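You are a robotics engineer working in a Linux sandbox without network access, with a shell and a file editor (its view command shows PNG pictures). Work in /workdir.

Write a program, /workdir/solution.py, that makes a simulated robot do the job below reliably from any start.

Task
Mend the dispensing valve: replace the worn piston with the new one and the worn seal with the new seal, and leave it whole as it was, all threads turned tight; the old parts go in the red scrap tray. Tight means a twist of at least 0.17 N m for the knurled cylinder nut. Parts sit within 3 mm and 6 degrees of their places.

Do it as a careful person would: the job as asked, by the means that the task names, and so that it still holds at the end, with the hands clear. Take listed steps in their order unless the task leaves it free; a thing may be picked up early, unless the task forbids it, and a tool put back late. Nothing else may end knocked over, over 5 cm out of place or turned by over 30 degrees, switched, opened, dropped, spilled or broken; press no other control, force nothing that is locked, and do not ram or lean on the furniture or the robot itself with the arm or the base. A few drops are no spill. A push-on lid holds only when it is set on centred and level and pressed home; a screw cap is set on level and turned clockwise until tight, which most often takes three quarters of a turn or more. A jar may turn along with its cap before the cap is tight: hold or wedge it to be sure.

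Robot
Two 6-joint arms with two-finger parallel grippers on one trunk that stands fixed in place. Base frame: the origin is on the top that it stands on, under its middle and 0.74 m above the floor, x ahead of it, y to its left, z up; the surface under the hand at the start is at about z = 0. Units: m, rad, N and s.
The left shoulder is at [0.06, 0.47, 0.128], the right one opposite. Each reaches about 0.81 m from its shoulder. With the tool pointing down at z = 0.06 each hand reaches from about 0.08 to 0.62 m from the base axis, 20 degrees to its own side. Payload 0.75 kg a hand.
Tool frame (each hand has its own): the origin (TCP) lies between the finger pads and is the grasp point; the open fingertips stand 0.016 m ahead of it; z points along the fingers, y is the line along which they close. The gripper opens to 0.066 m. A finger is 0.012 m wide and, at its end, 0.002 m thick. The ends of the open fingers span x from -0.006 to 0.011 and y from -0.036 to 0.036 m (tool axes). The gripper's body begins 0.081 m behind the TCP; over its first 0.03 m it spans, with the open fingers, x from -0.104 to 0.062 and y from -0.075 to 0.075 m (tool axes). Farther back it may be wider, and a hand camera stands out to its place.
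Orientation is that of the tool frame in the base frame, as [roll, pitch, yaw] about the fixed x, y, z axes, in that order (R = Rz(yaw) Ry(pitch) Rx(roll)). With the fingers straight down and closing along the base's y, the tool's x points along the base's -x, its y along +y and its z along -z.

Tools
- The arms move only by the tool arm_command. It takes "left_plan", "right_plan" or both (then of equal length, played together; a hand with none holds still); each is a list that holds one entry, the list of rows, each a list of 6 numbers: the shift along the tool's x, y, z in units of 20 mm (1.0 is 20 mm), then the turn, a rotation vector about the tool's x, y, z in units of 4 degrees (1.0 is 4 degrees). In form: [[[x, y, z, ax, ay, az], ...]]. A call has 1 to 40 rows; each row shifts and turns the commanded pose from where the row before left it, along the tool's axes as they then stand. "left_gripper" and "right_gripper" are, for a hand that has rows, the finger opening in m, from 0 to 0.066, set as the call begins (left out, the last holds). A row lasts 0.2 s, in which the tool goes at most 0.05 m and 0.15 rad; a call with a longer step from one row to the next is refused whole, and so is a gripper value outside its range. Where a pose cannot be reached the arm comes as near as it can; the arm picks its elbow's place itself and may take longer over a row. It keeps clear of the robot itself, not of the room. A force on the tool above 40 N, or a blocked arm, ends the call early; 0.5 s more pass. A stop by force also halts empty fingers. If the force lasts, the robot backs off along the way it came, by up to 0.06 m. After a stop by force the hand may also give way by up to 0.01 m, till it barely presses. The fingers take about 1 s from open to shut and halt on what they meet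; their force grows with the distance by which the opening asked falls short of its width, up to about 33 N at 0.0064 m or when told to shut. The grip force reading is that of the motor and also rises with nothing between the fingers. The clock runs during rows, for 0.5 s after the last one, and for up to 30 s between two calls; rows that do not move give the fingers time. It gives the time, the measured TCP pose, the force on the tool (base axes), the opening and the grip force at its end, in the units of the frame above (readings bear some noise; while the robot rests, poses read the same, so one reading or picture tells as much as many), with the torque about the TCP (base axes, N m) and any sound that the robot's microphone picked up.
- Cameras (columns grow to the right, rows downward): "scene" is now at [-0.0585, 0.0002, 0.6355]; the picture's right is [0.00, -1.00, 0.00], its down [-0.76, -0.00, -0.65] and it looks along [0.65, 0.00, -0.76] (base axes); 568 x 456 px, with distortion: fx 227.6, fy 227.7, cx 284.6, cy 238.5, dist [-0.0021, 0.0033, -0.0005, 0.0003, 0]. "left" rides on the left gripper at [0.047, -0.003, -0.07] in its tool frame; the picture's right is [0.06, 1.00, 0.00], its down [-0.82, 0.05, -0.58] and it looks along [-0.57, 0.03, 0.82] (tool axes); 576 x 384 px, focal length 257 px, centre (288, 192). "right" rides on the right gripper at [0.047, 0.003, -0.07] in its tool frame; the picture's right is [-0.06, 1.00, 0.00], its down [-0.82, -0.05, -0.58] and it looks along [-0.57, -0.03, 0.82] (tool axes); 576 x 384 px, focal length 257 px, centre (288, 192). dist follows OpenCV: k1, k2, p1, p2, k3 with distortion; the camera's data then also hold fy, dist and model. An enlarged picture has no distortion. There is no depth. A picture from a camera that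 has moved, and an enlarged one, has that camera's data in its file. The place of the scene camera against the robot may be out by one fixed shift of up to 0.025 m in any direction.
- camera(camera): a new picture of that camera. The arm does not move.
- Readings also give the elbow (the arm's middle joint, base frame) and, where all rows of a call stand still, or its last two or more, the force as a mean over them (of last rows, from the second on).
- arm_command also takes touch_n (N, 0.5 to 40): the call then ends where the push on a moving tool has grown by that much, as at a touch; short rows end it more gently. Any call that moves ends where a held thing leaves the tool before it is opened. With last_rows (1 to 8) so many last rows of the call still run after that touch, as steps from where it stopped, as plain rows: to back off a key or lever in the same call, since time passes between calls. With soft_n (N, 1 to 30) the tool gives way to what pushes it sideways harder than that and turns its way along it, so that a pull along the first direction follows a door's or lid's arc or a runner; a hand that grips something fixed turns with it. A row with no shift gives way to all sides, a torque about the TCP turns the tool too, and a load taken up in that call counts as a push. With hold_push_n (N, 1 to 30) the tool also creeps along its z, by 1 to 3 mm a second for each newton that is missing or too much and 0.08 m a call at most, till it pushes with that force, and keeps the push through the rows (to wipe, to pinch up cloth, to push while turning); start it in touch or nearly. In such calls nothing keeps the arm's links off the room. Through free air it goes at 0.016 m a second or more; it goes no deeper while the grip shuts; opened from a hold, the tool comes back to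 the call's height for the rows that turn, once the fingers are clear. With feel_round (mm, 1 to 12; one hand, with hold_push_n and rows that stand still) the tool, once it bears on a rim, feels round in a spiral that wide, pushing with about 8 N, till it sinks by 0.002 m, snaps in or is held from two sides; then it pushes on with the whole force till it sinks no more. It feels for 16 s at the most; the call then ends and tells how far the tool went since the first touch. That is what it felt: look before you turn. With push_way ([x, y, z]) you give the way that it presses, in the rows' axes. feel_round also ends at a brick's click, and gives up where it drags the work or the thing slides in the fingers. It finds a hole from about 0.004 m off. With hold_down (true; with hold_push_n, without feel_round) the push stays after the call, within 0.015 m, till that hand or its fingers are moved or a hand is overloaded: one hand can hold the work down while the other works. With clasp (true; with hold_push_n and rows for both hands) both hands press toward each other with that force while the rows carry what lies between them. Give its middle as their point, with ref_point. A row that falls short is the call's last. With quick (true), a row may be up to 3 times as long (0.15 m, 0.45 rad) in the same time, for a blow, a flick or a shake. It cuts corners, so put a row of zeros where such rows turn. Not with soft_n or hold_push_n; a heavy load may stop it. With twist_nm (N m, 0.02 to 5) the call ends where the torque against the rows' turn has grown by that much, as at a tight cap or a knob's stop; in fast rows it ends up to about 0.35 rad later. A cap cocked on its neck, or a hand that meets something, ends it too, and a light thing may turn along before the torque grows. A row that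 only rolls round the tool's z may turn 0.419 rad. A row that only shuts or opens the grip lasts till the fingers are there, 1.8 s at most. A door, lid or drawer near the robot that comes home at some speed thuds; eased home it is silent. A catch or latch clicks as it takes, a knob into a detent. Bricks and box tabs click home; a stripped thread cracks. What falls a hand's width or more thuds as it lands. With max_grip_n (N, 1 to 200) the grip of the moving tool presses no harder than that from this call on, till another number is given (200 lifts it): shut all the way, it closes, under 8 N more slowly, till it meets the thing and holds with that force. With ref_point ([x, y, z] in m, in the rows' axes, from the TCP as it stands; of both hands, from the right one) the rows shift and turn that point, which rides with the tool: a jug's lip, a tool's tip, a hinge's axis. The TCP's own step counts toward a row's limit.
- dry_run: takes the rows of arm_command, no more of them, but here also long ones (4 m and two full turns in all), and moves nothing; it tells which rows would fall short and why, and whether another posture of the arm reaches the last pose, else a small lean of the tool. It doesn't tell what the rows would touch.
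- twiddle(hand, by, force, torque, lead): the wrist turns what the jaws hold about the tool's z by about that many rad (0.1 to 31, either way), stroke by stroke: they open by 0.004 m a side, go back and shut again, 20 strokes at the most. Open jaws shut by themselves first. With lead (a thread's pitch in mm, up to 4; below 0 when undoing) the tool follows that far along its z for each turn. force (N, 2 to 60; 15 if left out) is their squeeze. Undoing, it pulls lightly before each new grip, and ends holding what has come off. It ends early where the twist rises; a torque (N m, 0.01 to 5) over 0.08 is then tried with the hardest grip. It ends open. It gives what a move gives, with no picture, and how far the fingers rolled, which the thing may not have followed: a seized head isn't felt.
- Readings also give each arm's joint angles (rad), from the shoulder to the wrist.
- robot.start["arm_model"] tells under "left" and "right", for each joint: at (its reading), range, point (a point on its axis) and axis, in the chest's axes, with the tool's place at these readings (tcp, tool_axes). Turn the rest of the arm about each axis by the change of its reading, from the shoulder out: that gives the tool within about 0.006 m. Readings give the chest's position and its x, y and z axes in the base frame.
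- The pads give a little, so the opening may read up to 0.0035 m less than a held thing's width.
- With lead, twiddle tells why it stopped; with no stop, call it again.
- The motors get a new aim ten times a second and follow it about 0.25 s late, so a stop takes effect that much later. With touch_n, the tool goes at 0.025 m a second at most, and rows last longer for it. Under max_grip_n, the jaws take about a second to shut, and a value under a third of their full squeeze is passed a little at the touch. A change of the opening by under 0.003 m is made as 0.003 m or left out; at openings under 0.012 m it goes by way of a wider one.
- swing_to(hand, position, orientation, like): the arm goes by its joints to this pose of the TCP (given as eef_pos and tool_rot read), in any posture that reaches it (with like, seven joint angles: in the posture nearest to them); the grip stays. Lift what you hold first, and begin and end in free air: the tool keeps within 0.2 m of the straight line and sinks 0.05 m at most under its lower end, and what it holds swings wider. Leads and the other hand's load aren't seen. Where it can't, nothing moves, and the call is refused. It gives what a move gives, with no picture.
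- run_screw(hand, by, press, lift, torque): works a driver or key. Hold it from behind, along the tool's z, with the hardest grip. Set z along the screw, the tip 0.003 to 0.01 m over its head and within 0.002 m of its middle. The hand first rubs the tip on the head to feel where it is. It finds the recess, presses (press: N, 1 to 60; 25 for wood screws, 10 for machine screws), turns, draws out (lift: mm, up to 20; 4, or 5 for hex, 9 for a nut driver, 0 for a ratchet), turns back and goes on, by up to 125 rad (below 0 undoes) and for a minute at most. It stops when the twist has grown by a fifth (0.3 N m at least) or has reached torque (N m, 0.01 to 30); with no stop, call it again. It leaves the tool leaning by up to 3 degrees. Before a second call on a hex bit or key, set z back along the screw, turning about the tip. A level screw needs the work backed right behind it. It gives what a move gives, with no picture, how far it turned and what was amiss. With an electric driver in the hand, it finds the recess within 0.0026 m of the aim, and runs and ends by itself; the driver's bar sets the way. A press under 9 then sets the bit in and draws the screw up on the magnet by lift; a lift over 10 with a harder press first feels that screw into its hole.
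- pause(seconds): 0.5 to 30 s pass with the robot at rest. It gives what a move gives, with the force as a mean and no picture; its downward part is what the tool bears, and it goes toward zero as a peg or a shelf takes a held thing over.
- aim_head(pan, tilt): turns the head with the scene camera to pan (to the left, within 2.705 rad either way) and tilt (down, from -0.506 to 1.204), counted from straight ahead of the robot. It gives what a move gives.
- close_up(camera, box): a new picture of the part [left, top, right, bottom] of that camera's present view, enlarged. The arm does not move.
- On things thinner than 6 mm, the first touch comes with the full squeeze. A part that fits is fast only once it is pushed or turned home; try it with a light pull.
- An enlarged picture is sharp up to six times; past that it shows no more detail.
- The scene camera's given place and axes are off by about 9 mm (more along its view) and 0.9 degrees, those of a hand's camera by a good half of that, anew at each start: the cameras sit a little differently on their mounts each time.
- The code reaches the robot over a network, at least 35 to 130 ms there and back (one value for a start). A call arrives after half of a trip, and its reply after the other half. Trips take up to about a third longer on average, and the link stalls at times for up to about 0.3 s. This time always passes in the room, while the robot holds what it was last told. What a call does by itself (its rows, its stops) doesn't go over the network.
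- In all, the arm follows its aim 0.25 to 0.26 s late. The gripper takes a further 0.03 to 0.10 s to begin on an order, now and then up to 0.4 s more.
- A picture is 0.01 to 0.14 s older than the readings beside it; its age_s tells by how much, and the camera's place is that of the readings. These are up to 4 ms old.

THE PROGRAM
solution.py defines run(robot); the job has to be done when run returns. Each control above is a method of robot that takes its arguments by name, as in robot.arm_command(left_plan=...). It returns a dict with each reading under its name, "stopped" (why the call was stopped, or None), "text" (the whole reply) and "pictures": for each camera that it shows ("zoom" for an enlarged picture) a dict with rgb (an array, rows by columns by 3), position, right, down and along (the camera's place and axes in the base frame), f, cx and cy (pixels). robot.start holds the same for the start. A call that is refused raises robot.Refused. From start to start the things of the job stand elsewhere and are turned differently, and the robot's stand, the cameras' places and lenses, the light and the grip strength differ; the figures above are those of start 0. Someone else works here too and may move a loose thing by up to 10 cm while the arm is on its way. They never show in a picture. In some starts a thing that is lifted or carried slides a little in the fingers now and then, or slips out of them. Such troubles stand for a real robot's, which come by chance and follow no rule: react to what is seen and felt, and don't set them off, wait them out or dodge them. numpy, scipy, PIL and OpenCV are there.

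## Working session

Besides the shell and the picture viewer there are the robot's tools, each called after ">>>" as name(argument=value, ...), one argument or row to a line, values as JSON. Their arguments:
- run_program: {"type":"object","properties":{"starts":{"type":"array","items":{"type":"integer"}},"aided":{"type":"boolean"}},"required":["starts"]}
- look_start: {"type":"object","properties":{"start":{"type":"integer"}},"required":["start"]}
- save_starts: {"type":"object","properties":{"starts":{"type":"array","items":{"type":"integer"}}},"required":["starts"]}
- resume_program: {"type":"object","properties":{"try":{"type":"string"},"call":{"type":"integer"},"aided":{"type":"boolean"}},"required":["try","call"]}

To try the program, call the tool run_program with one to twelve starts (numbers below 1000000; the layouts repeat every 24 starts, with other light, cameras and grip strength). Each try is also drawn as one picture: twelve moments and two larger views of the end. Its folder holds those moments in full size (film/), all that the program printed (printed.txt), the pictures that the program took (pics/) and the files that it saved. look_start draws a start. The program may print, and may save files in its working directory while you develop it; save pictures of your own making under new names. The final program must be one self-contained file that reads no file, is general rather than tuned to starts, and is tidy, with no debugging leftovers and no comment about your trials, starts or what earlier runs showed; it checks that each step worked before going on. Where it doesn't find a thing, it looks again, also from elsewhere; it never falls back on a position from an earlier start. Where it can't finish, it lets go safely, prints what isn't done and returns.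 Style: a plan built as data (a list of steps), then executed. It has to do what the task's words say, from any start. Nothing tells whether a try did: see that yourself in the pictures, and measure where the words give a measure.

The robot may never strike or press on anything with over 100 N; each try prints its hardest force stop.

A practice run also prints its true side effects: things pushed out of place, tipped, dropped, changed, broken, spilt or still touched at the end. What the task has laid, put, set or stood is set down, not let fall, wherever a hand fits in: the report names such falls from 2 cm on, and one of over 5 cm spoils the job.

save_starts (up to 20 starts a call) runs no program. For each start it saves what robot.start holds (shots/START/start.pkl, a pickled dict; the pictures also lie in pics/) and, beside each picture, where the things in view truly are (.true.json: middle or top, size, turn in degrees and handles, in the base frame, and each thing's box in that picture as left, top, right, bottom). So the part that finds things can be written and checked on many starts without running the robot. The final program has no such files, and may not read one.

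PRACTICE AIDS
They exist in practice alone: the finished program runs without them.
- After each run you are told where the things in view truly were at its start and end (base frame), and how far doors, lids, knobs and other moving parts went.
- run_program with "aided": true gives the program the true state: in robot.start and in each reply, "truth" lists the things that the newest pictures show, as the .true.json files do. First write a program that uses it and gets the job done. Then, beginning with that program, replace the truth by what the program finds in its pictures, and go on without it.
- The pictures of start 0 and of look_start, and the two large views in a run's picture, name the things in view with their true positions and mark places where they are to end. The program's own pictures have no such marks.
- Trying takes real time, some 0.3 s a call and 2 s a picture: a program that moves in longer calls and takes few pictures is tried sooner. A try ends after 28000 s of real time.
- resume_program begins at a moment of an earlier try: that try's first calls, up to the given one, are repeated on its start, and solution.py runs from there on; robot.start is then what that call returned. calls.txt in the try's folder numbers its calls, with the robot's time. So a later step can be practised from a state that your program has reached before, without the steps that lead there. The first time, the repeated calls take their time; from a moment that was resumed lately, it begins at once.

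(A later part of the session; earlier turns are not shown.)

```bash
cd /workdir/dev; cat bench.py; cat t32.py; cat drops.py dbg.py stop.py build.py
```

```text
from arm import *
# ---------------------------------------------------------------- the bench and what is where on it

MARGIN = 0.004


def on_plate(point):
    return abs(point[0]) < 0.039 and abs(point[1]) < 0.065


class Thing:
    """One thing: its pose T in the valve's frame if that is known, or the arm that holds it and that arm's grasp.

    A part of the valve has a seat, and meets it so much higher as its entry says. Margin is the least room that a hand
    must have to take it.
    """

    def __init__(self, name, kind, seat=None, entry=0, seated=False):
        self.name, self.kind, self.entry, self.seated = name, kind, entry * MM, seated
        self.seat = None if seat is None else pose(np.array(seat) * MM)
        self.T, self.margin = self.seat if seated else None, MARGIN
        self.arm = self.grasp = self.planned = self.was = None

    @property
    def pose(self):
        return self.arm.tool @ inv(self.grasp) if self.arm else self.T

    @property
    def middle(self):
        return apply(self.pose, self.kind.anchor)

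    @property
    def height(self):
        """How far it is above its seat."""
        return self.pose[2, 3] - self.seat[2, 3]

    @property
    def on_valve(self):
        """Whether it is in its seat, or has fallen on top of the valve."""
        return self.seated or (self.T is not None and self.middle[2] > 0.07)

    @property
    def last_seen(self):
        """The point on the mat under the place at which it was last known to be; None if it has not been seen."""
        T = self.was if self.pose is None else self.pose
        return None if T is None else apply(T, self.kind.anchor) * [1, 1, 0]

    def over_seat(self, within):
        return np.linalg.norm((self.pose - self.seat)[:2, 3]) < within

    def lost(self):
        self.was = self.was if self.pose is None else self.pose
        self.T, self.arm, self.seated = None, None, False

    def seen_at(self, T):
        """Takes a new pose, turned about its own axis so as to be most like the old one."""
        old = self.was if self.T is None else self.T
        if old is not None:
            turn = inv(T) @ old
            turn = np.arctan2(turn[1, 0] - turn[0, 1], turn[0, 0] + turn[1, 1])
            T = spun(T, self.kind.step * round(turn / self.kind.step))
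        self.T = T


class Head:
    """The scene camera; fix takes the poses that it gives into the valve's frame."""

    def __init__(self, robot):
        self.robot, self.mat, self.fix, self.whole = robot, mat_tint(robot.start["pictures"]["scene"]), np.eye(4), None

    def turn(self, pan, tilt):
        self.robot.aim_head(pan=pan, tilt=tilt)
        self.picture()

    def picture(self, at=None, radius=0.0):
        if at is None:
            picture = self.whole = self.robot.camera(camera="scene")["pictures"]["scene"]
        else:
            box = View(self.whole).box(apply(inv(self.fix), at), radius)
            picture = self.robot.close_up(camera="scene", box=box)["pictures"]["zoom"]
        view = View(picture, mat=self.mat)
        view.T = self.fix @ view.T
        return view


class Bench:
    """The robot and the things round it."""

    def __init__(self, robot):
        self.robot, self.head = robot, Head(robot)
        self.left, self.right = self.arms = Arm(robot, "left"), Arm(robot, "right")
        self.things = {thing.name: thing for thing in (
            Thing("left nut", NUT, (0, STUD, 124), 9.3, True), Thing("right nut", NUT, (0, -STUD, 124), 9.3, True),
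            Thing("cylinder", CYLINDER, (0, 0, 72), 61, True), Thing("spring", SPRING, (0, 0, 98), 10, True),
            Thing("worn piston", WORN_PISTON, (0, 0, 50), 34, True), Thing("worn seal", WORN_SEAL, (0, 0, 62), 10, True),
            Thing("tray", TRAY), Thing("holder", HOLDER),
            Thing("new piston", PISTON, (0, 0, 50), 34), Thing("new seal", SEAL, (0, 0, 62), 10))}
        self.clutter, self.bare = np.zeros((0, 3)), np.zeros((0, 3))

    def held_by(self, arm):
        return next((thing for thing in self.things.values() if thing.arm is arm), None)

    def valve(self, but=None):
        """The solids of the valve as far as it is put together, with their poses."""
        parts = [thing for thing in self.things.values() if thing.seated and thing is not but]
        if self.things["cylinder"].seated:
            parts = [thing for thing in parts if thing.kind in (CYLINDER, NUT)]
        return [(STAND, np.eye(4))] + [(thing.kind.shape, thing.T) for thing in parts]

    def ledge(self):
        """The height of the valve's top face, on which a fallen thing may come to rest."""
        return 0.124 if self.things["cylinder"].seated else 0.072

    def floor_under(self, thing):
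        """The height of what a loose thing lies on: the mat, the tray, the valve's plate or its top."""
        return self.ledge() if thing.on_valve else 0.0065 * on_plate(thing.middle) + 0.004 * self.scrapped(thing)

    def loose(self, but=None):
        return [(thing.kind.shape, thing.pose) for thing in self.things.values()
                if not thing.seated and thing is not but and thing.pose is not None]

    def screens(self, camera, but=None):
        """All that may hide something from a camera."""
        robot = [camera.fingers] if camera in self.arms else self.left.body() + self.right.body()
        return self.valve(but) + self.loose(but) + robot

    def cloud(self, but=None):
        """Points on all that the hand has to keep clear of."""
        solids = self.valve(but) + self.loose(but) + [(MAST, self.left.base)]
        return np.vstack([apply(T, shape.skin) for shape, T in solids] + [self.clutter])

    def find_valve(self, camera, view, near, reach):
        """The valve's pose in the frame of a view, found by its blue cylinder, or None."""
        lift, T = pose(self.things["cylinder"].seat[:3, 3]), view.T
        view.T = inv(lift) @ T
        best = (0.5, None)
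        for point in candidates(view, CYLINDER, [], near, reach)[:3]:
            close = camera.picture(apply(lift, point), 0.11)
            seen = close.T
            for _, guess in guesses(view, CYLINDER, [], point)[:6]:
                close.T = inv(guess) @ seen
                match = register(close, self.valve(), [camera.fingers] if camera in self.arms else [], 0.01,
                                 (0.03, 0.05 if camera in self.arms else 0.016), (6, 5, 4, 3, 2, 1.5, 1, 0.7))
                log("  valve? share %.2f n %d" % (match.share, match.count), guess[:3, 3] * 1000, "yaw %.2f" % rotvec(guess)[2], match.numbers * 1000)  #dev
                if match.share > best[0]:
                    best = match.share, seen @ inv(close.T)
                    keep("valve", close, self.valve())  #dev
                if best[0] > 0.65:
                    break
            if best[1] is not None:
                break
        view.T = T
        return best[1]

    def look(self, arm):
        """Corrects where the arm thinks its hand is, by the valve in its camera's picture."""
        view = arm.picture()
        before = view.T  #dev
        if not arm.calibrated:
            valve = self.find_valve(arm, view, np.zeros(3), 0.1)
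            if valve is None:
                return False
            view.T = inv(valve) @ view.T
        match = register(view, self.valve(), self.loose() + [arm.fingers])
        log("   look share %.2f n %d" % (match.share, match.count), gap(before @ inv(arm.mount), view.T @ inv(arm.mount)) * 1000); keep("look", view, self.valve(), self.loose() + [arm.fingers])  #dev
        good = match.share > 0.5 and match.count > 40
        if good:
            arm.learn(view.T, match.information)
        return good

    def suspects(self, view, thing, known):
        """Patches that may be a loose thing, each with its floor: on the valve, round where it was, all over the bench."""
        areas = [((0, -0.03, 0), 0.33 + 2.5 * thing.kind.radius, 0.0)]
        if thing.last_seen is not None:
            areas = [(np.zeros(3), 0.04, self.ledge())] * (thing.kind.radius < 0.02) + [(thing.last_seen, 0.16, 0.0)] + areas
        for near, reach, floor in areas:
            for point in candidates(view, thing.kind, known, near, reach, floor)[:5]:
                yield point, floor or 0.0065 * on_plate(point)

    def search(self, camera, view, thing):
        """Searches a view for a loose thing, with a closer look at each likely patch; tells whether it shows."""
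        known, best = self.screens(camera, thing), (0.46, None)
        for point, floor in self.suspects(view, thing, known):
            close = camera.picture(point, 2 * thing.kind.radius + 0.02)
            sure, T = identify(close, thing.kind, known, point, floor, 0.003 if camera in self.arms else 0.0003)
            away = 0 if thing.last_seen is None else np.linalg.norm((point - thing.last_seen)[:2])
            sure -= 0.12 * on_plate(point) + 0.7 * max(away - 0.16, 0)
            log("   seek", thing.name, point * 1000, "sure %.2f" % sure); keep("seek", close, [(thing.kind.shape, T)] if T is not None else [], known)  #dev
            best = max(best, (sure, T), key=first)
            if best[0] > 0.6:
                break
        if best[1] is None:
            thing.lost()
        else:
            self.note(thing, best[1])
        return best[1] is not None

    def note(self, thing, T):
        """Takes in where a loose thing was seen; what is in the tray goes with it."""
        if thing.kind is TRAY and thing.T is not None:
            for part in filter(self.scrapped, list(self.things.values())):
                part.T = moved(part.T, (T - thing.T)[:3, 3])
        thing.seen_at(T)
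        self.clutter = self.clutter[np.linalg.norm((self.clutter - thing.middle)[:, :2], axis=1) > 1.5 * thing.kind.radius + 0.01]

    def stays(self, camera, view, thing):
        """Whether a view leaves it open, or shows, that a loose thing is where it was."""
        known = self.screens(camera, thing)
        if thing.kind is not TRAY:
            colour, judged = colour_score(view, thing.kind, thing.T, known)
            return judged < 0.5 or colour > -0.2
        chart = Chart(view, known, thing.middle, 0.16, 0.003)
        outline = chart.shadow([(TRAY.shape, thing.T)])
        amiss = (chart.red & ~chart.widen(outline, 0.006)) | (chart.mat & ~chart.widen(~outline, 0.006))
        log("   tray amiss %.0f of %.0f" % (np.sum(amiss & ~chart.hidden) * 9, np.sum(outline & ~chart.hidden) * 9))  #dev
        return np.sum(amiss & ~chart.hidden) * chart.cell ** 2 < 0.0006

    def glance(self):
        """Checks with the head that the loose things are where they were, and searches for those that are not."""
        view = self.head.picture(np.array([0, 0.02, 0]), 0.33)
        keep("glance", view, self.loose(), self.valve())  #dev
        for thing in self.things.values():
            if thing.seated or thing.arm or self.scrapped(thing):
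                continue
            if thing.T is None or not self.stays(self.head, view, thing):
                if thing.T is not None: log("   gone:", thing.name)  #dev
                self.search(self.head, view, thing)

    def scrapped(self, thing):
        tray = self.things["tray"]
        if thing.kind not in (WORN_PISTON, WORN_SEAL) or thing.T is None or thing.arm or tray.T is None:
            return False
        return bool(np.all(np.abs(apply(inv(tray.T), thing.middle)) < [0.06, 0.045, 0.05]))

    def chart(self):
        """Notes with the head where the mat is bare and what else stands on it."""
        view = self.head.picture()
        known = self.screens(self.head)
        chart = Chart(view, known, (0.1, 0, 0), 0.6, 0.005)
        chart.other *= ~chart.shadow(known, 0.012)
        self.clutter = clutter(chart)
        self.bare = chart.points[::4, ::4][~chart.widen(~chart.mat | chart.hidden, 0.04)[::4, ::4]]
"""flip test on saved sight views: python3 t32.py word runs..."""
import builtins,re,sys,time
builtins.log=lambda *a:0; builtins.keep=lambda *a,**k:0
from dims import *
from bench import *
KN={'new seal':SEAL,'worn seal':WORN_SEAL,'left nut':NUT,'right nut':NUT}
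for run in sys.argv[2:]:
    A=load(run); L=open(f'../runs/{run}/log.txt').read().split('\n'); print(run[4:],end=' ')
    for a,b in zip(L,L[1:]):
        m=re.match(r'\s+sight (.*?) sure (\S+)',a)
        if m and m[1] in KN and re.search(sys.argv[1],m[1]) and float(m[2])>0.5:
            n=int(b.strip()[2:5]); v=A[n-1]; k=KN[m[1]]; T0=v.info['poses'][0]; known=[(eval(s),T) for s,T in v.info['others']]
            sh=[]
            for T in (T0,T0@pose(k.anchor,rot(EX*np.pi))@pose(-k.anchor)):
                T,_=refine(v,k,T,known,[0.004,0.004,0.0001,0.01,0.01,0.1],(2.5,1.5,1)); T,mt=refine(v,k,T,known,[0.004,0.004,0.003,0.01,0.01,0.1],(0.8,0.6,0.4)); sh.append(mt.share)
            print('%d:t%.0f %.0f/%.0f%s'%(n,np.degrees(angle(T0[:3,2],EZ)),100*sh[0],100*sh[1],'!!' if 0.95*sh[1]>sh[0] else ''),end=' | ')
    print()
TROUBLES=24
CHANCE={4:0.35,5:0.35,6:0.3,7:0.6,8:0.5,9:0.5,10:0.4,11:0.4,12:0.6,13:0.3,14:0.4,15:0.4}
import pickle, time, io, base64, zlib, traceback
np.set_printoptions(precision=2,suppress=True,linewidth=220)
_log=[]
class Recorder:
    def __init__(self, robot, start=None, first=0):
        self._r=robot; self.Refused=robot.Refused; self.start=start or robot.start; self.calls=[]; self.first=first
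        self.calls.append(('start',{},self._plain(self.start),0))
    def _plain(self,r,pics=True):
        d={k:v for k,v in r.items() if k!='pictures'}
        d['pictures']={k:{a:p[a] for a in p.keys()} for k,p in r.get('pictures',{}).items()} if pics else {}
        return d
    def __getattr__(self,name):
        def call(**kw):
            t=time.time(); r=getattr(self._r,name)(**kw)
            self.calls.append((name,kw,self._plain(r,False),time.time()-t)); return r
        return call
    def number(self): return self.first+len(self.calls)-1
    def save(self): pickle.dump(self.calls,open('calls.pkl','wb'))
def log(*a):
    with open('log.txt','a') as f: print(*a,file=f,end='' if False else '\n')
def draw(view, things, others=(), scale=1, spacing=4):
    im=cv2.resize(view.rgb[:,:,::-1],None,fx=scale,fy=scale,interpolation=cv2.INTER_CUBIC)
    for i,(shape,T) in enumerate(things):
        p,w=view.outline(shape,T,[t for j,t in enumerate(things) if j!=i]+list(others),spacing)
        for u in view.project(apply(T,p)):
            u=(u+0.5)*scale-0.5
            cv2.circle(im,(int(round(u[0]*16)),int(round(u[1]*16))),10,(0,0,255) if i%2==0 else (255,0,255),-1,cv2.LINE_AA,4)
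    return im
def _name(s):
    for k,v in globals().items():
        if v is s: return k
        if isinstance(v,Kind) and v.shape is s: return k+'.shape'
    return 'fingers_shape(%.4f)'%(2*abs(s.corners[0][0][1]))
def keep(tag,view,things=(),others=(),**extra):
    _log.append(dict(tag=tag,rgb=cv2.imencode('.png',view.rgb)[1],mat=view.mat,f=view.f,centre=view.centre,T=view.T,poses=[T for _,T in things],others=[(_name(s),T) for s,T in others],**extra)); log('      [d%03d]'%len(_log))
    cv2.imwrite('d%03d_%s.jpg'%(len(_log),tag),draw(view,things,others),[cv2.IMWRITE_JPEG_QUALITY,92])
def dump(): pickle.dump(_log,open('views.pkl','wb'))
class _P(pickle.Pickler):
    def persistent_id(self,o):
        if isinstance(o,Recorder): return 'robot'
        if isinstance(o,Shape):
            for k,v in globals().items():
                if v is o: return 'g:'+k
        if isinstance(o,(type,Kind)) or callable(o):
            for k,v in globals().items():
                if v is o and (isinstance(o,Kind) or getattr(o,'__module__','').startswith('<run') or getattr(o,'__module__','')=='__main__'): return 'g:'+k
        return None
def checkpoint(robot,name,obj):
    b=io.BytesIO(); h=obj[1].head; w=h.whole
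    if w is not None: h.whole=dict(w,rgb=np.asarray(w['rgb'])*0)
    _P(b).dump(obj); h.whole=w
    pickle.dump((robot.calls[0][2],robot.number(),b.getvalue()),open('ck_%s_%d.pkl'%(name,robot.number()),'wb'))
def restore(robot,text):
    start,first,blob=pickle.loads(zlib.decompress(base64.b64decode(text)))
    robot=Recorder(robot,start,first)
    class U(pickle.Unpickler):
        def persistent_load(self,k): return robot if k=='robot' else globals()[k[2:]]
    return robot,U(io.BytesIO(blob)).load()

STOP=99
DROP={}; CHANCE={}; _dropped=set(); _step=[0]; _rng=np.random.default_rng()
_route=route
def route(bench,arm,goal):
    # practice only: lets a carried thing fall part way along its route
    path=_route(bench,arm,goal); held=bench.held_by(arm)
    if held and (held.name,_step[0]) not in _dropped:
        _dropped.add((held.name,_step[0]))
        if _rng.random()<CHANCE.get(_step[0],0): DROP[held.name]=[_rng.uniform(*{6:(0.45,0.9),13:(0.1,0.55)}.get(_step[0],(0.1,0.9)))]
    if held and DROP.get(held.name):
        share=DROP[held.name].pop(0)
        if share is not None:
            k=max(1,int(len(path)*share)); arm.follow(path[:k]); log('  !! INDUCED DROP',held.name,held.middle*1000,'tilt %.0f'%np.degrees(angle(held.pose[:3,2],EZ)))
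            arm.grip(min(arm.width+0.008,0.066)); arm.grip(0); raise Trouble('induced')
    return path
TROUBLES=99
class Halt(Exception): pass
def _troubled(self):
    self.troubles=self.__dict__.get('troubles',0)+1
    if self.troubles>=TROUBLES: raise Halt('too many troubles')
Recorder.troubled=_troubled
def run(robot):
    if STATE:
        robot,(k0,bench)=restore(robot,STATE[min(STATE,key=lambda t:abs(t-robot.start.get('clock',0)))])
        k0=k0+2*(k0>2) if isinstance(k0,int) else [w for w,_,_ in PLAN].index(k0)
        for a in bench.arms: a.__dict__.setdefault('in_step',True)
        for t in bench.things.values():
            t.__dict__.setdefault('was',None); t.__dict__.setdefault('margin',MARGIN); t.__dict__.setdefault('planned',None)
            if t.kind is NUT: t.entry=Bench(robot).things[t.name].entry
    else: robot=Recorder(robot); k0,bench=0,Bench(robot)
    try:
        for k,(words,action,name) in enumerate(PLAN):
            if k0<=k<STOP:
                _step[0]=k; log('==',k,words,'call',robot.number(),'t %.0f'%bench.left.last['clock'])
                if not carry_out(bench,action,name):
                    print('NOT DONE',words); log('NOT DONE'); carry_out(bench,stand_back,None); break
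                if k+1<len(PLAN): checkpoint(robot,'s%02d'%(k+1),(PLAN[k+1][0],bench))
    except Exception:
        e=traceback.format_exc(); log('HALT' if 'Halt: too' in e else e); print(e.strip().split('\n')[-1][-100:])
    finally: dump(); robot.save()
TROUBLES=6
import sys,re,base64,zlib,pickle
args=sys.argv[1:]; state='None'
states={}
while '--state' in args:
    i=args.index('--state'); f=args[i+1]; start,first,blob=pickle.load(open(f,'rb')); del args[i:i+2]
    for p in start['pictures'].values(): p['rgb']=p['rgb']*0
    line=[l for l in open(f.rsplit('/',1)[0]+'/calls.txt') if l.split()[0]==str(first)][0]
    states[float(line.split()[1])]=base64.b64encode(zlib.compress(pickle.dumps((start,first,blob)))).decode()
    state=repr(states); print(f,line.strip())
files='geo.py see.py model.py find.py kin.py arm.py bench.py plan.py job.py'.split()+args
out=[re.sub(r'(?m)^from (geo|vis|kin|rec|arm|model|see|find|job|bench|plan) import \*\n','',open('/workdir/dev/'+f).read()) for f in files]
if 'dbg.py' not in args: out=[re.sub(r'(?m)^.*#dev\n','',t) for t in out]
text='\n\n'.join(out)+('\nSTATE=%s\n'%state if 'dbg.py' in args else '')
compile(text,'solution.py','exec')
open('/workdir/solution.py','w').write(text)
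```

```bash
cd /workdir/dev; cat see.py
```

```text
from geo import *
# ---------------------------------------------------------------- shapes and pictures

class Shape:
    """A rigid thing as its visible edges and the convex solids that hide what is behind (sizes in mm)."""

    def __init__(self):
        self.lines, self.rings, self.walls, self.solids, self.corners = [], [], [], [], []

    def line(self, a, b):
        self.lines.append((np.array(a) * MM, np.array(b) * MM))
        return self

    def ring(self, r, z, at=(0, 0)):
        self.rings.append((np.array([at[0], at[1], z]) * MM, r * MM))
        return self

    def solid(self, corners, grow=-0.15):
        planes = np.unique(ConvexHull(np.array(corners) * MM).equations.round(7), axis=0)
        self.solids.append(planes - [0, 0, 0, grow * MM])
        self.corners.append(np.array(corners) * MM)
        return self

    def box(self, x, y, z, edges="xyz", levels=(0, 1)):
        self.solid([(a, b, c) for a in x for b in y for c in z])
        for i in (0, 1):
            for j in (0, 1):
                if "x" in edges and j in levels:
                    self.line((x[0], y[i], z[j]), (x[1], y[i], z[j]))
                if "y" in edges and j in levels:
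                    self.line((x[i], y[0], z[j]), (x[i], y[1], z[j]))
                if "z" in edges:
                    self.line((x[i], y[j], z[0]), (x[i], y[j], z[1]))
        return self

    def drum(self, r, z, at=(0, 0), rings=(0, 1), wall=True):
        turn = np.linspace(0, 2 * np.pi, 20, endpoint=False)
        self.solid([(at[0] + r * np.cos(t), at[1] + r * np.sin(t), h) for t in turn for h in z], -0.05)
        for i in rings:
            self.ring(r, z[i], at)
        if wall:
            self.walls.append((np.array(at) * MM, r * MM, z[0] * MM, z[1] * MM))
        return self

    @cached_property
    def middle(self):
        return np.mean([end for ends in self.lines for end in ends] + [centre for centre, _ in self.rings], axis=0)

    @cached_property
    def skin(self):
        """Points all over the surface, about 4 mm apart."""
        points = []
        for corners in self.corners:
            for a, b, c in corners[ConvexHull(corners).simplices]:
                n = int(np.linalg.norm([b - a, c - a], axis=1).max() / 0.003) + 1
                u, v = np.array(np.triu_indices(n + 1)) / n
                points.append(a + np.outer(u, b - a) + np.outer(1 - v, c - a))
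        points = np.vstack(points)
        return points[np.unique(np.floor(points / 0.004), axis=0, return_index=True)[1]]

    def bottom(self, T):
        """The height of the lowest point at a pose."""
        return apply(T, np.vstack(self.corners))[:, 2].min()

    def distance(self, points):
        """How far the nearest of the points is from the solids, at the least; below 0 inside."""
        return min((points @ planes[:, :3].T + planes[:, 3]).max(1).min(initial=1) for planes in self.solids)

    def samples(self, eye, spacing):
        """Points along the edges as seen from eye, with the edges' directions."""
        lines, points, ways = list(self.lines), [], []
        for at, r, z0, z1 in self.walls:
            way = eye[:2] - at
            for side in (-1, 1) if np.linalg.norm(way) > 1.5 * r else ():
                t = np.arctan2(way[1], way[0]) + side * np.arccos(r / np.linalg.norm(way))
                foot = at + r * np.array([np.cos(t), np.sin(t)])
                lines.append((np.r_[foot, z0], np.r_[foot, z1]))
        for a, b in lines:
            n = max(2, int(np.linalg.norm(b - a) / spacing))
            points.append(a + np.outer((np.arange(n) + 0.5) / n, b - a))
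            ways.append(np.tile(unit(b - a), (n, 1)))
        for centre, r in self.rings:
            t = np.linspace(0, 2 * np.pi, max(12, int(2 * np.pi * r / spacing)), endpoint=False)
            points.append(centre + r * np.c_[np.cos(t), np.sin(t), 0 * t])
            ways.append(np.c_[-np.sin(t), np.cos(t), 0 * t])
        return np.vstack(points), np.vstack(ways)

    def hides(self, eye, points):
        hidden = np.zeros(len(points), bool)
        for planes in self.solids:
            outside = planes[:, :3] @ eye + planes[:, 3]
            rate = (points - eye) @ planes[:, :3].T
            t = -outside / np.where(np.abs(rate) < 1e-12, 1e-12, rate)
            enter = np.where(rate < 0, t, 0).max(1)
            leave = np.where(rate >= 0, t, 1).min(1)
            hidden |= np.minimum(leave, 1) > np.maximum(enter, 0)
        return hidden


class Coil(Shape):
    """A spring, taken as a tube of wire rings; only its outline against other things counts."""

    def __init__(self, r, wire, height):
        super().__init__()
        self.drum(r + wire, (0, height))
        z, t = (a.ravel() for a in np.meshgrid(np.linspace(2.3, height - 2.3, 11), np.arange(96) * np.pi / 48, indexing="ij"))
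        self.core, self.wire = np.c_[r * np.cos(t), r * np.sin(t), z] * MM, wire * MM
        self.ways = np.c_[-np.sin(t), np.cos(t), 0 * t]

    def samples(self, eye, spacing):
        out = unit(np.cross(self.ways, self.core - eye)) * self.wire
        return np.vstack([self.core + out, self.core - out]), np.vstack([self.ways, self.ways])

    def hides(self, eye, points):
        along = unit(points - eye) @ (self.core - eye).T
        return np.any(np.sum((self.core - eye) ** 2, 1) - along ** 2 < (0.97 * self.wire) ** 2, axis=1)


def tints(rgb):
    """Red and blue against green, which light and shade leave much the same."""
    logs = np.log(rgb + 10.0)
    return logs[..., [0, 2]] - logs[..., [1]]


def mat_tint(picture):
    found = tints(cv2.blur(np.asarray(picture["rgb"]), (5, 5))).reshape(-1, 2)
    green = found[(found[:, 0] < -0.13) & (found[:, 1] < -0.02)]
    return np.median(green, axis=0) if len(green) > 500 else np.array([-0.24, -0.11])


class View:
    """A picture with its pinhole camera; T is the camera's pose, mat the tint that this camera gives the mat."""

    def __init__(self, picture, T=None, mat=None):
        self.rgb, self.mat = np.asarray(picture["rgb"]), mat
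        self.f, self.centre = picture["f"], np.array([picture["cx"], picture["cy"]]) - 0.5
        axes = Rotation.from_matrix(np.c_[picture["right"], picture["down"], picture["along"]])
        self.T = pose(picture["position"], axes.as_matrix()) if T is None else T
        self.size = np.array(self.rgb.shape[1::-1])
        self.smooth = cv2.GaussianBlur(self.rgb.astype(np.float32), (0, 0), 0.8)

    def project(self, points, T=None):
        local = apply(inv(self.T if T is None else T), points)
        return self.centre + self.f * local[..., :2] / np.maximum(local[..., 2:], 1e-3)

    def ray(self, pixel):
        flat = (np.asarray(pixel, float) - self.centre) / self.f
        return unit(np.concatenate([flat, np.ones_like(flat[..., :1])], -1) @ self.T[:3, :3].T)

    def at_height(self, pixel, z):
        way = self.ray(pixel)
        return self.T[:3, 3] + way * (z - self.T[2, 3]) / way[..., 2:]

    def box(self, at, radius, zoom=6):
        """The part of this picture that shows a ball of the radius round a point."""
        half = self.f * radius / np.linalg.norm(at - self.T[:3, 3]) * self.size / self.size[1]
        half = np.clip(half, self.size / 2 / zoom, self.size / 2)
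        middle = np.clip(self.project(at), half, self.size - half)
        return np.rint(np.r_[middle - half, middle + half]).astype(int).tolist()

    def inside(self, pixels, margin=3):
        return np.all((pixels > margin) & (pixels < self.size - 1 - margin), axis=-1)

    def colours(self, pixels):
        flat = pixels.reshape(len(pixels), -1, 2).astype(np.float32)
        found = cv2.remap(self.smooth, flat, None, cv2.INTER_LINEAR, borderMode=cv2.BORDER_REPLICATE)
        return found.reshape(pixels.shape[:-1] + (3,))

    def outline(self, shape, T, others=(), spacing=5):
        """The edge points of a shape that are in sight: points and directions, in its own axes."""
        eye = apply(inv(T), self.T[:3, 3])
        points, ways = shape.samples(eye, spacing * np.linalg.norm(eye - shape.middle) / self.f)
        placed = apply(T, points)
        keep = self.inside(self.project(placed)) & ((placed - self.T[:3, 3]) @ self.T[:3, 2] > 0.02)
        keep &= np.abs(np.sum(unit(points - eye) * ways, 1)) < 0.97
        for thing, where in [(shape, T), *others]:
            back = inv(where)
            keep[keep] = ~thing.hides(apply(back, self.T[:3, 3]), apply(back, placed[keep]))
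        return points[keep], ways[keep]

    def normals(self, points, ways):
        pixels = self.project(points)
        along = unit(self.project(points + 1e-4 * ways) - pixels)
        return pixels, along[:, ::-1] * [1, -1]

    def slopes(self, pixels, normals, reach):
        """The colour's rate of change across each edge, at half-pixel steps out to the reach."""
        steps = np.arange(-reach - 1, reach + 1.1, 0.5)
        across = pixels[:, None] + steps[:, None] * normals[:, None]
        along = (normals[:, ::-1] * [1, -1])[:, None]
        profile = sum(self.colours(across + k * along) for k in (-1.5, 0, 1.5)) / 3
        return steps[1:-1], np.linalg.norm(profile[:, 2:] - profile[:, :-2], axis=-1)

    def edges(self, pixels, normals, reach):
        """The offset of the likeliest edge along each normal, and a weight that is 0 where there is none."""
        steps, slope = self.slopes(pixels, normals, reach)
        before, here, after = slope[:, :-2], slope[:, 1:-1], slope[:, 2:]
        peak = (here >= before) & (here > after) & (here > 4)
        worth = peak * np.sqrt(np.minimum(here, 60)) * np.exp(-(steps[1:-1] / reach) ** 2)
        rows, best = np.arange(len(pixels)), worth.argmax(1)
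        a, b, c = before[rows, best], here[rows, best], after[rows, best]
        offset = steps[1:-1][best] + 0.25 * (a - c) / np.minimum(a - 2 * b + c, -1e-6)
        found = worth[rows, best] > 0
        return np.where(found, offset, 0), found * np.minimum(b / 20, 1)

    def best_shift(self, pixels, normals, reach):
        """The shift in the picture, within the reach, that lays the most edge points on edges that run their way."""
        scale = min(1.0, 16 / reach)
        small = cv2.GaussianBlur(cv2.resize(self.smooth, None, fx=scale, fy=scale, interpolation=cv2.INTER_AREA), (0, 0), 0.6)
        gx, gy = (cv2.Sobel(small, cv2.CV_32F, *order) / 8 for order in ((1, 0), (0, 1)))
        xx, xy, yy = (gx * gx).sum(2), (gx * gy).sum(2), (gy * gy).sum(2)
        r = int(np.ceil(reach * scale))
        norm = xx + yy + 25
        fields = np.pad(np.stack([(xx - yy) / norm, 2 * xy / norm]), ((0, 0), (r + 1, r + 1), (r + 1, r + 1)))
        total = np.zeros((2 * r + 1, 2 * r + 1))
        for (u, v), (a, b) in zip(np.rint((pixels + 0.5) * scale + 0.5).astype(int), normals):
            patch = fields[:, v:v + 2 * r + 1, u:u + 2 * r + 1]
            total += np.maximum(patch[0] * (a * a - b * b) + patch[1] * 2 * a * b, 0) ** 2
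        row, column = np.unravel_index(total.argmax(), total.shape)
        return np.array([column - r, row - r]) / scale, total.max() / len(pixels)


class Match:
    """How well a fit came out: the share of edge points found, their number, and the information on its numbers."""

    def __init__(self, numbers, share, count, information):
        self.numbers, self.share, self.count, self.information = numbers, share, count, information


def fit(sights, spread, reaches, search=0):
    """Adjusts some numbers, from zero, until modelled edges lie on those in the pictures.

    Each sight is (view, shape, place, screens): place(numbers) is the shape's pose in the frame of the view, and
    screens are (shape, pose) of what may hide it. Spread is how far each number may be out. Reaches and the first,
    rough search are lengths at the thing.
    """
    prior = np.diag(1 / np.asarray(spread, float) ** 2)
    x, steps = np.zeros(len(prior)), np.eye(len(prior)) * 1e-6
    for stage, reach in enumerate([search] * bool(search) + list(reaches)):
        targets = []
        for view, shape, place, screens in sights:
            T = place(x)
            points, ways = view.outline(shape, T, screens)
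            if len(points) < 4:
                continue
            pixels, normals = view.normals(apply(T, points), ways @ T[:3, :3].T)
            scale = view.f / np.linalg.norm(apply(T, points.mean(0)) - view.T[:3, 3])
            span = max(reach * scale, 1.5)
            if search and stage == 0:
                shift = view.best_shift(pixels, normals, span)[0]
                offsets, weights = normals @ shift, np.full(len(points), 0.3)
            else:
                offsets, weights = view.edges(pixels, normals, span)
            targets.append((view, place, points, pixels + offsets[:, None] * normals, normals, weights, span, scale))
        if not targets:
            return Match(x, 0.0, 0, 0 * prior)

        def misses(numbers):
            return np.concatenate([np.sum((view.project(apply(place(numbers), points)) - goal) * normals, 1)
                                   for view, place, points, goal, normals, *_ in targets])

        weights, spans, scales = (np.concatenate([np.broadcast_to(t[k], len(t[2])) for t in targets]) for k in (5, 6, 7))
        miss = misses(x)
        J = np.stack([misses(x + step) - miss for step in steps], 1) / 1e-6
        for _ in range(5):
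            trust = weights / (1 + (4 * miss / spans) ** 2) / np.maximum(spans / 2, 1) ** 2
            information = J.T @ (trust[:, None] * J)
            x = x - np.linalg.solve(information + prior, J.T @ (trust * miss) + prior @ x)
            miss = misses(x)
    found = (weights > 0) & (np.abs(miss) < np.maximum(0.7, 0.25 * MM * scales))
    return Match(x, found.mean(), len(miss), information)


def register(view, things, screens=(), search=0, spread=(0.004, 0.03), reaches=(2.5, 1.5, 1, 0.6, 0.4)):
    """Moves the view's camera to where the things, which stand at known poses, fit its picture."""
    start = view.T

    def sight(k):
        shape, T = things[k]
        return view, shape, lambda x: start @ inv(nudged(start, x)) @ T, [*things[:k], *things[k + 1:], *screens]

    match = fit([sight(k) for k in range(len(things))], np.repeat(spread, 3), np.array(reaches) * MM, search)
    view.T = nudged(start, match.numbers)
    return match
```

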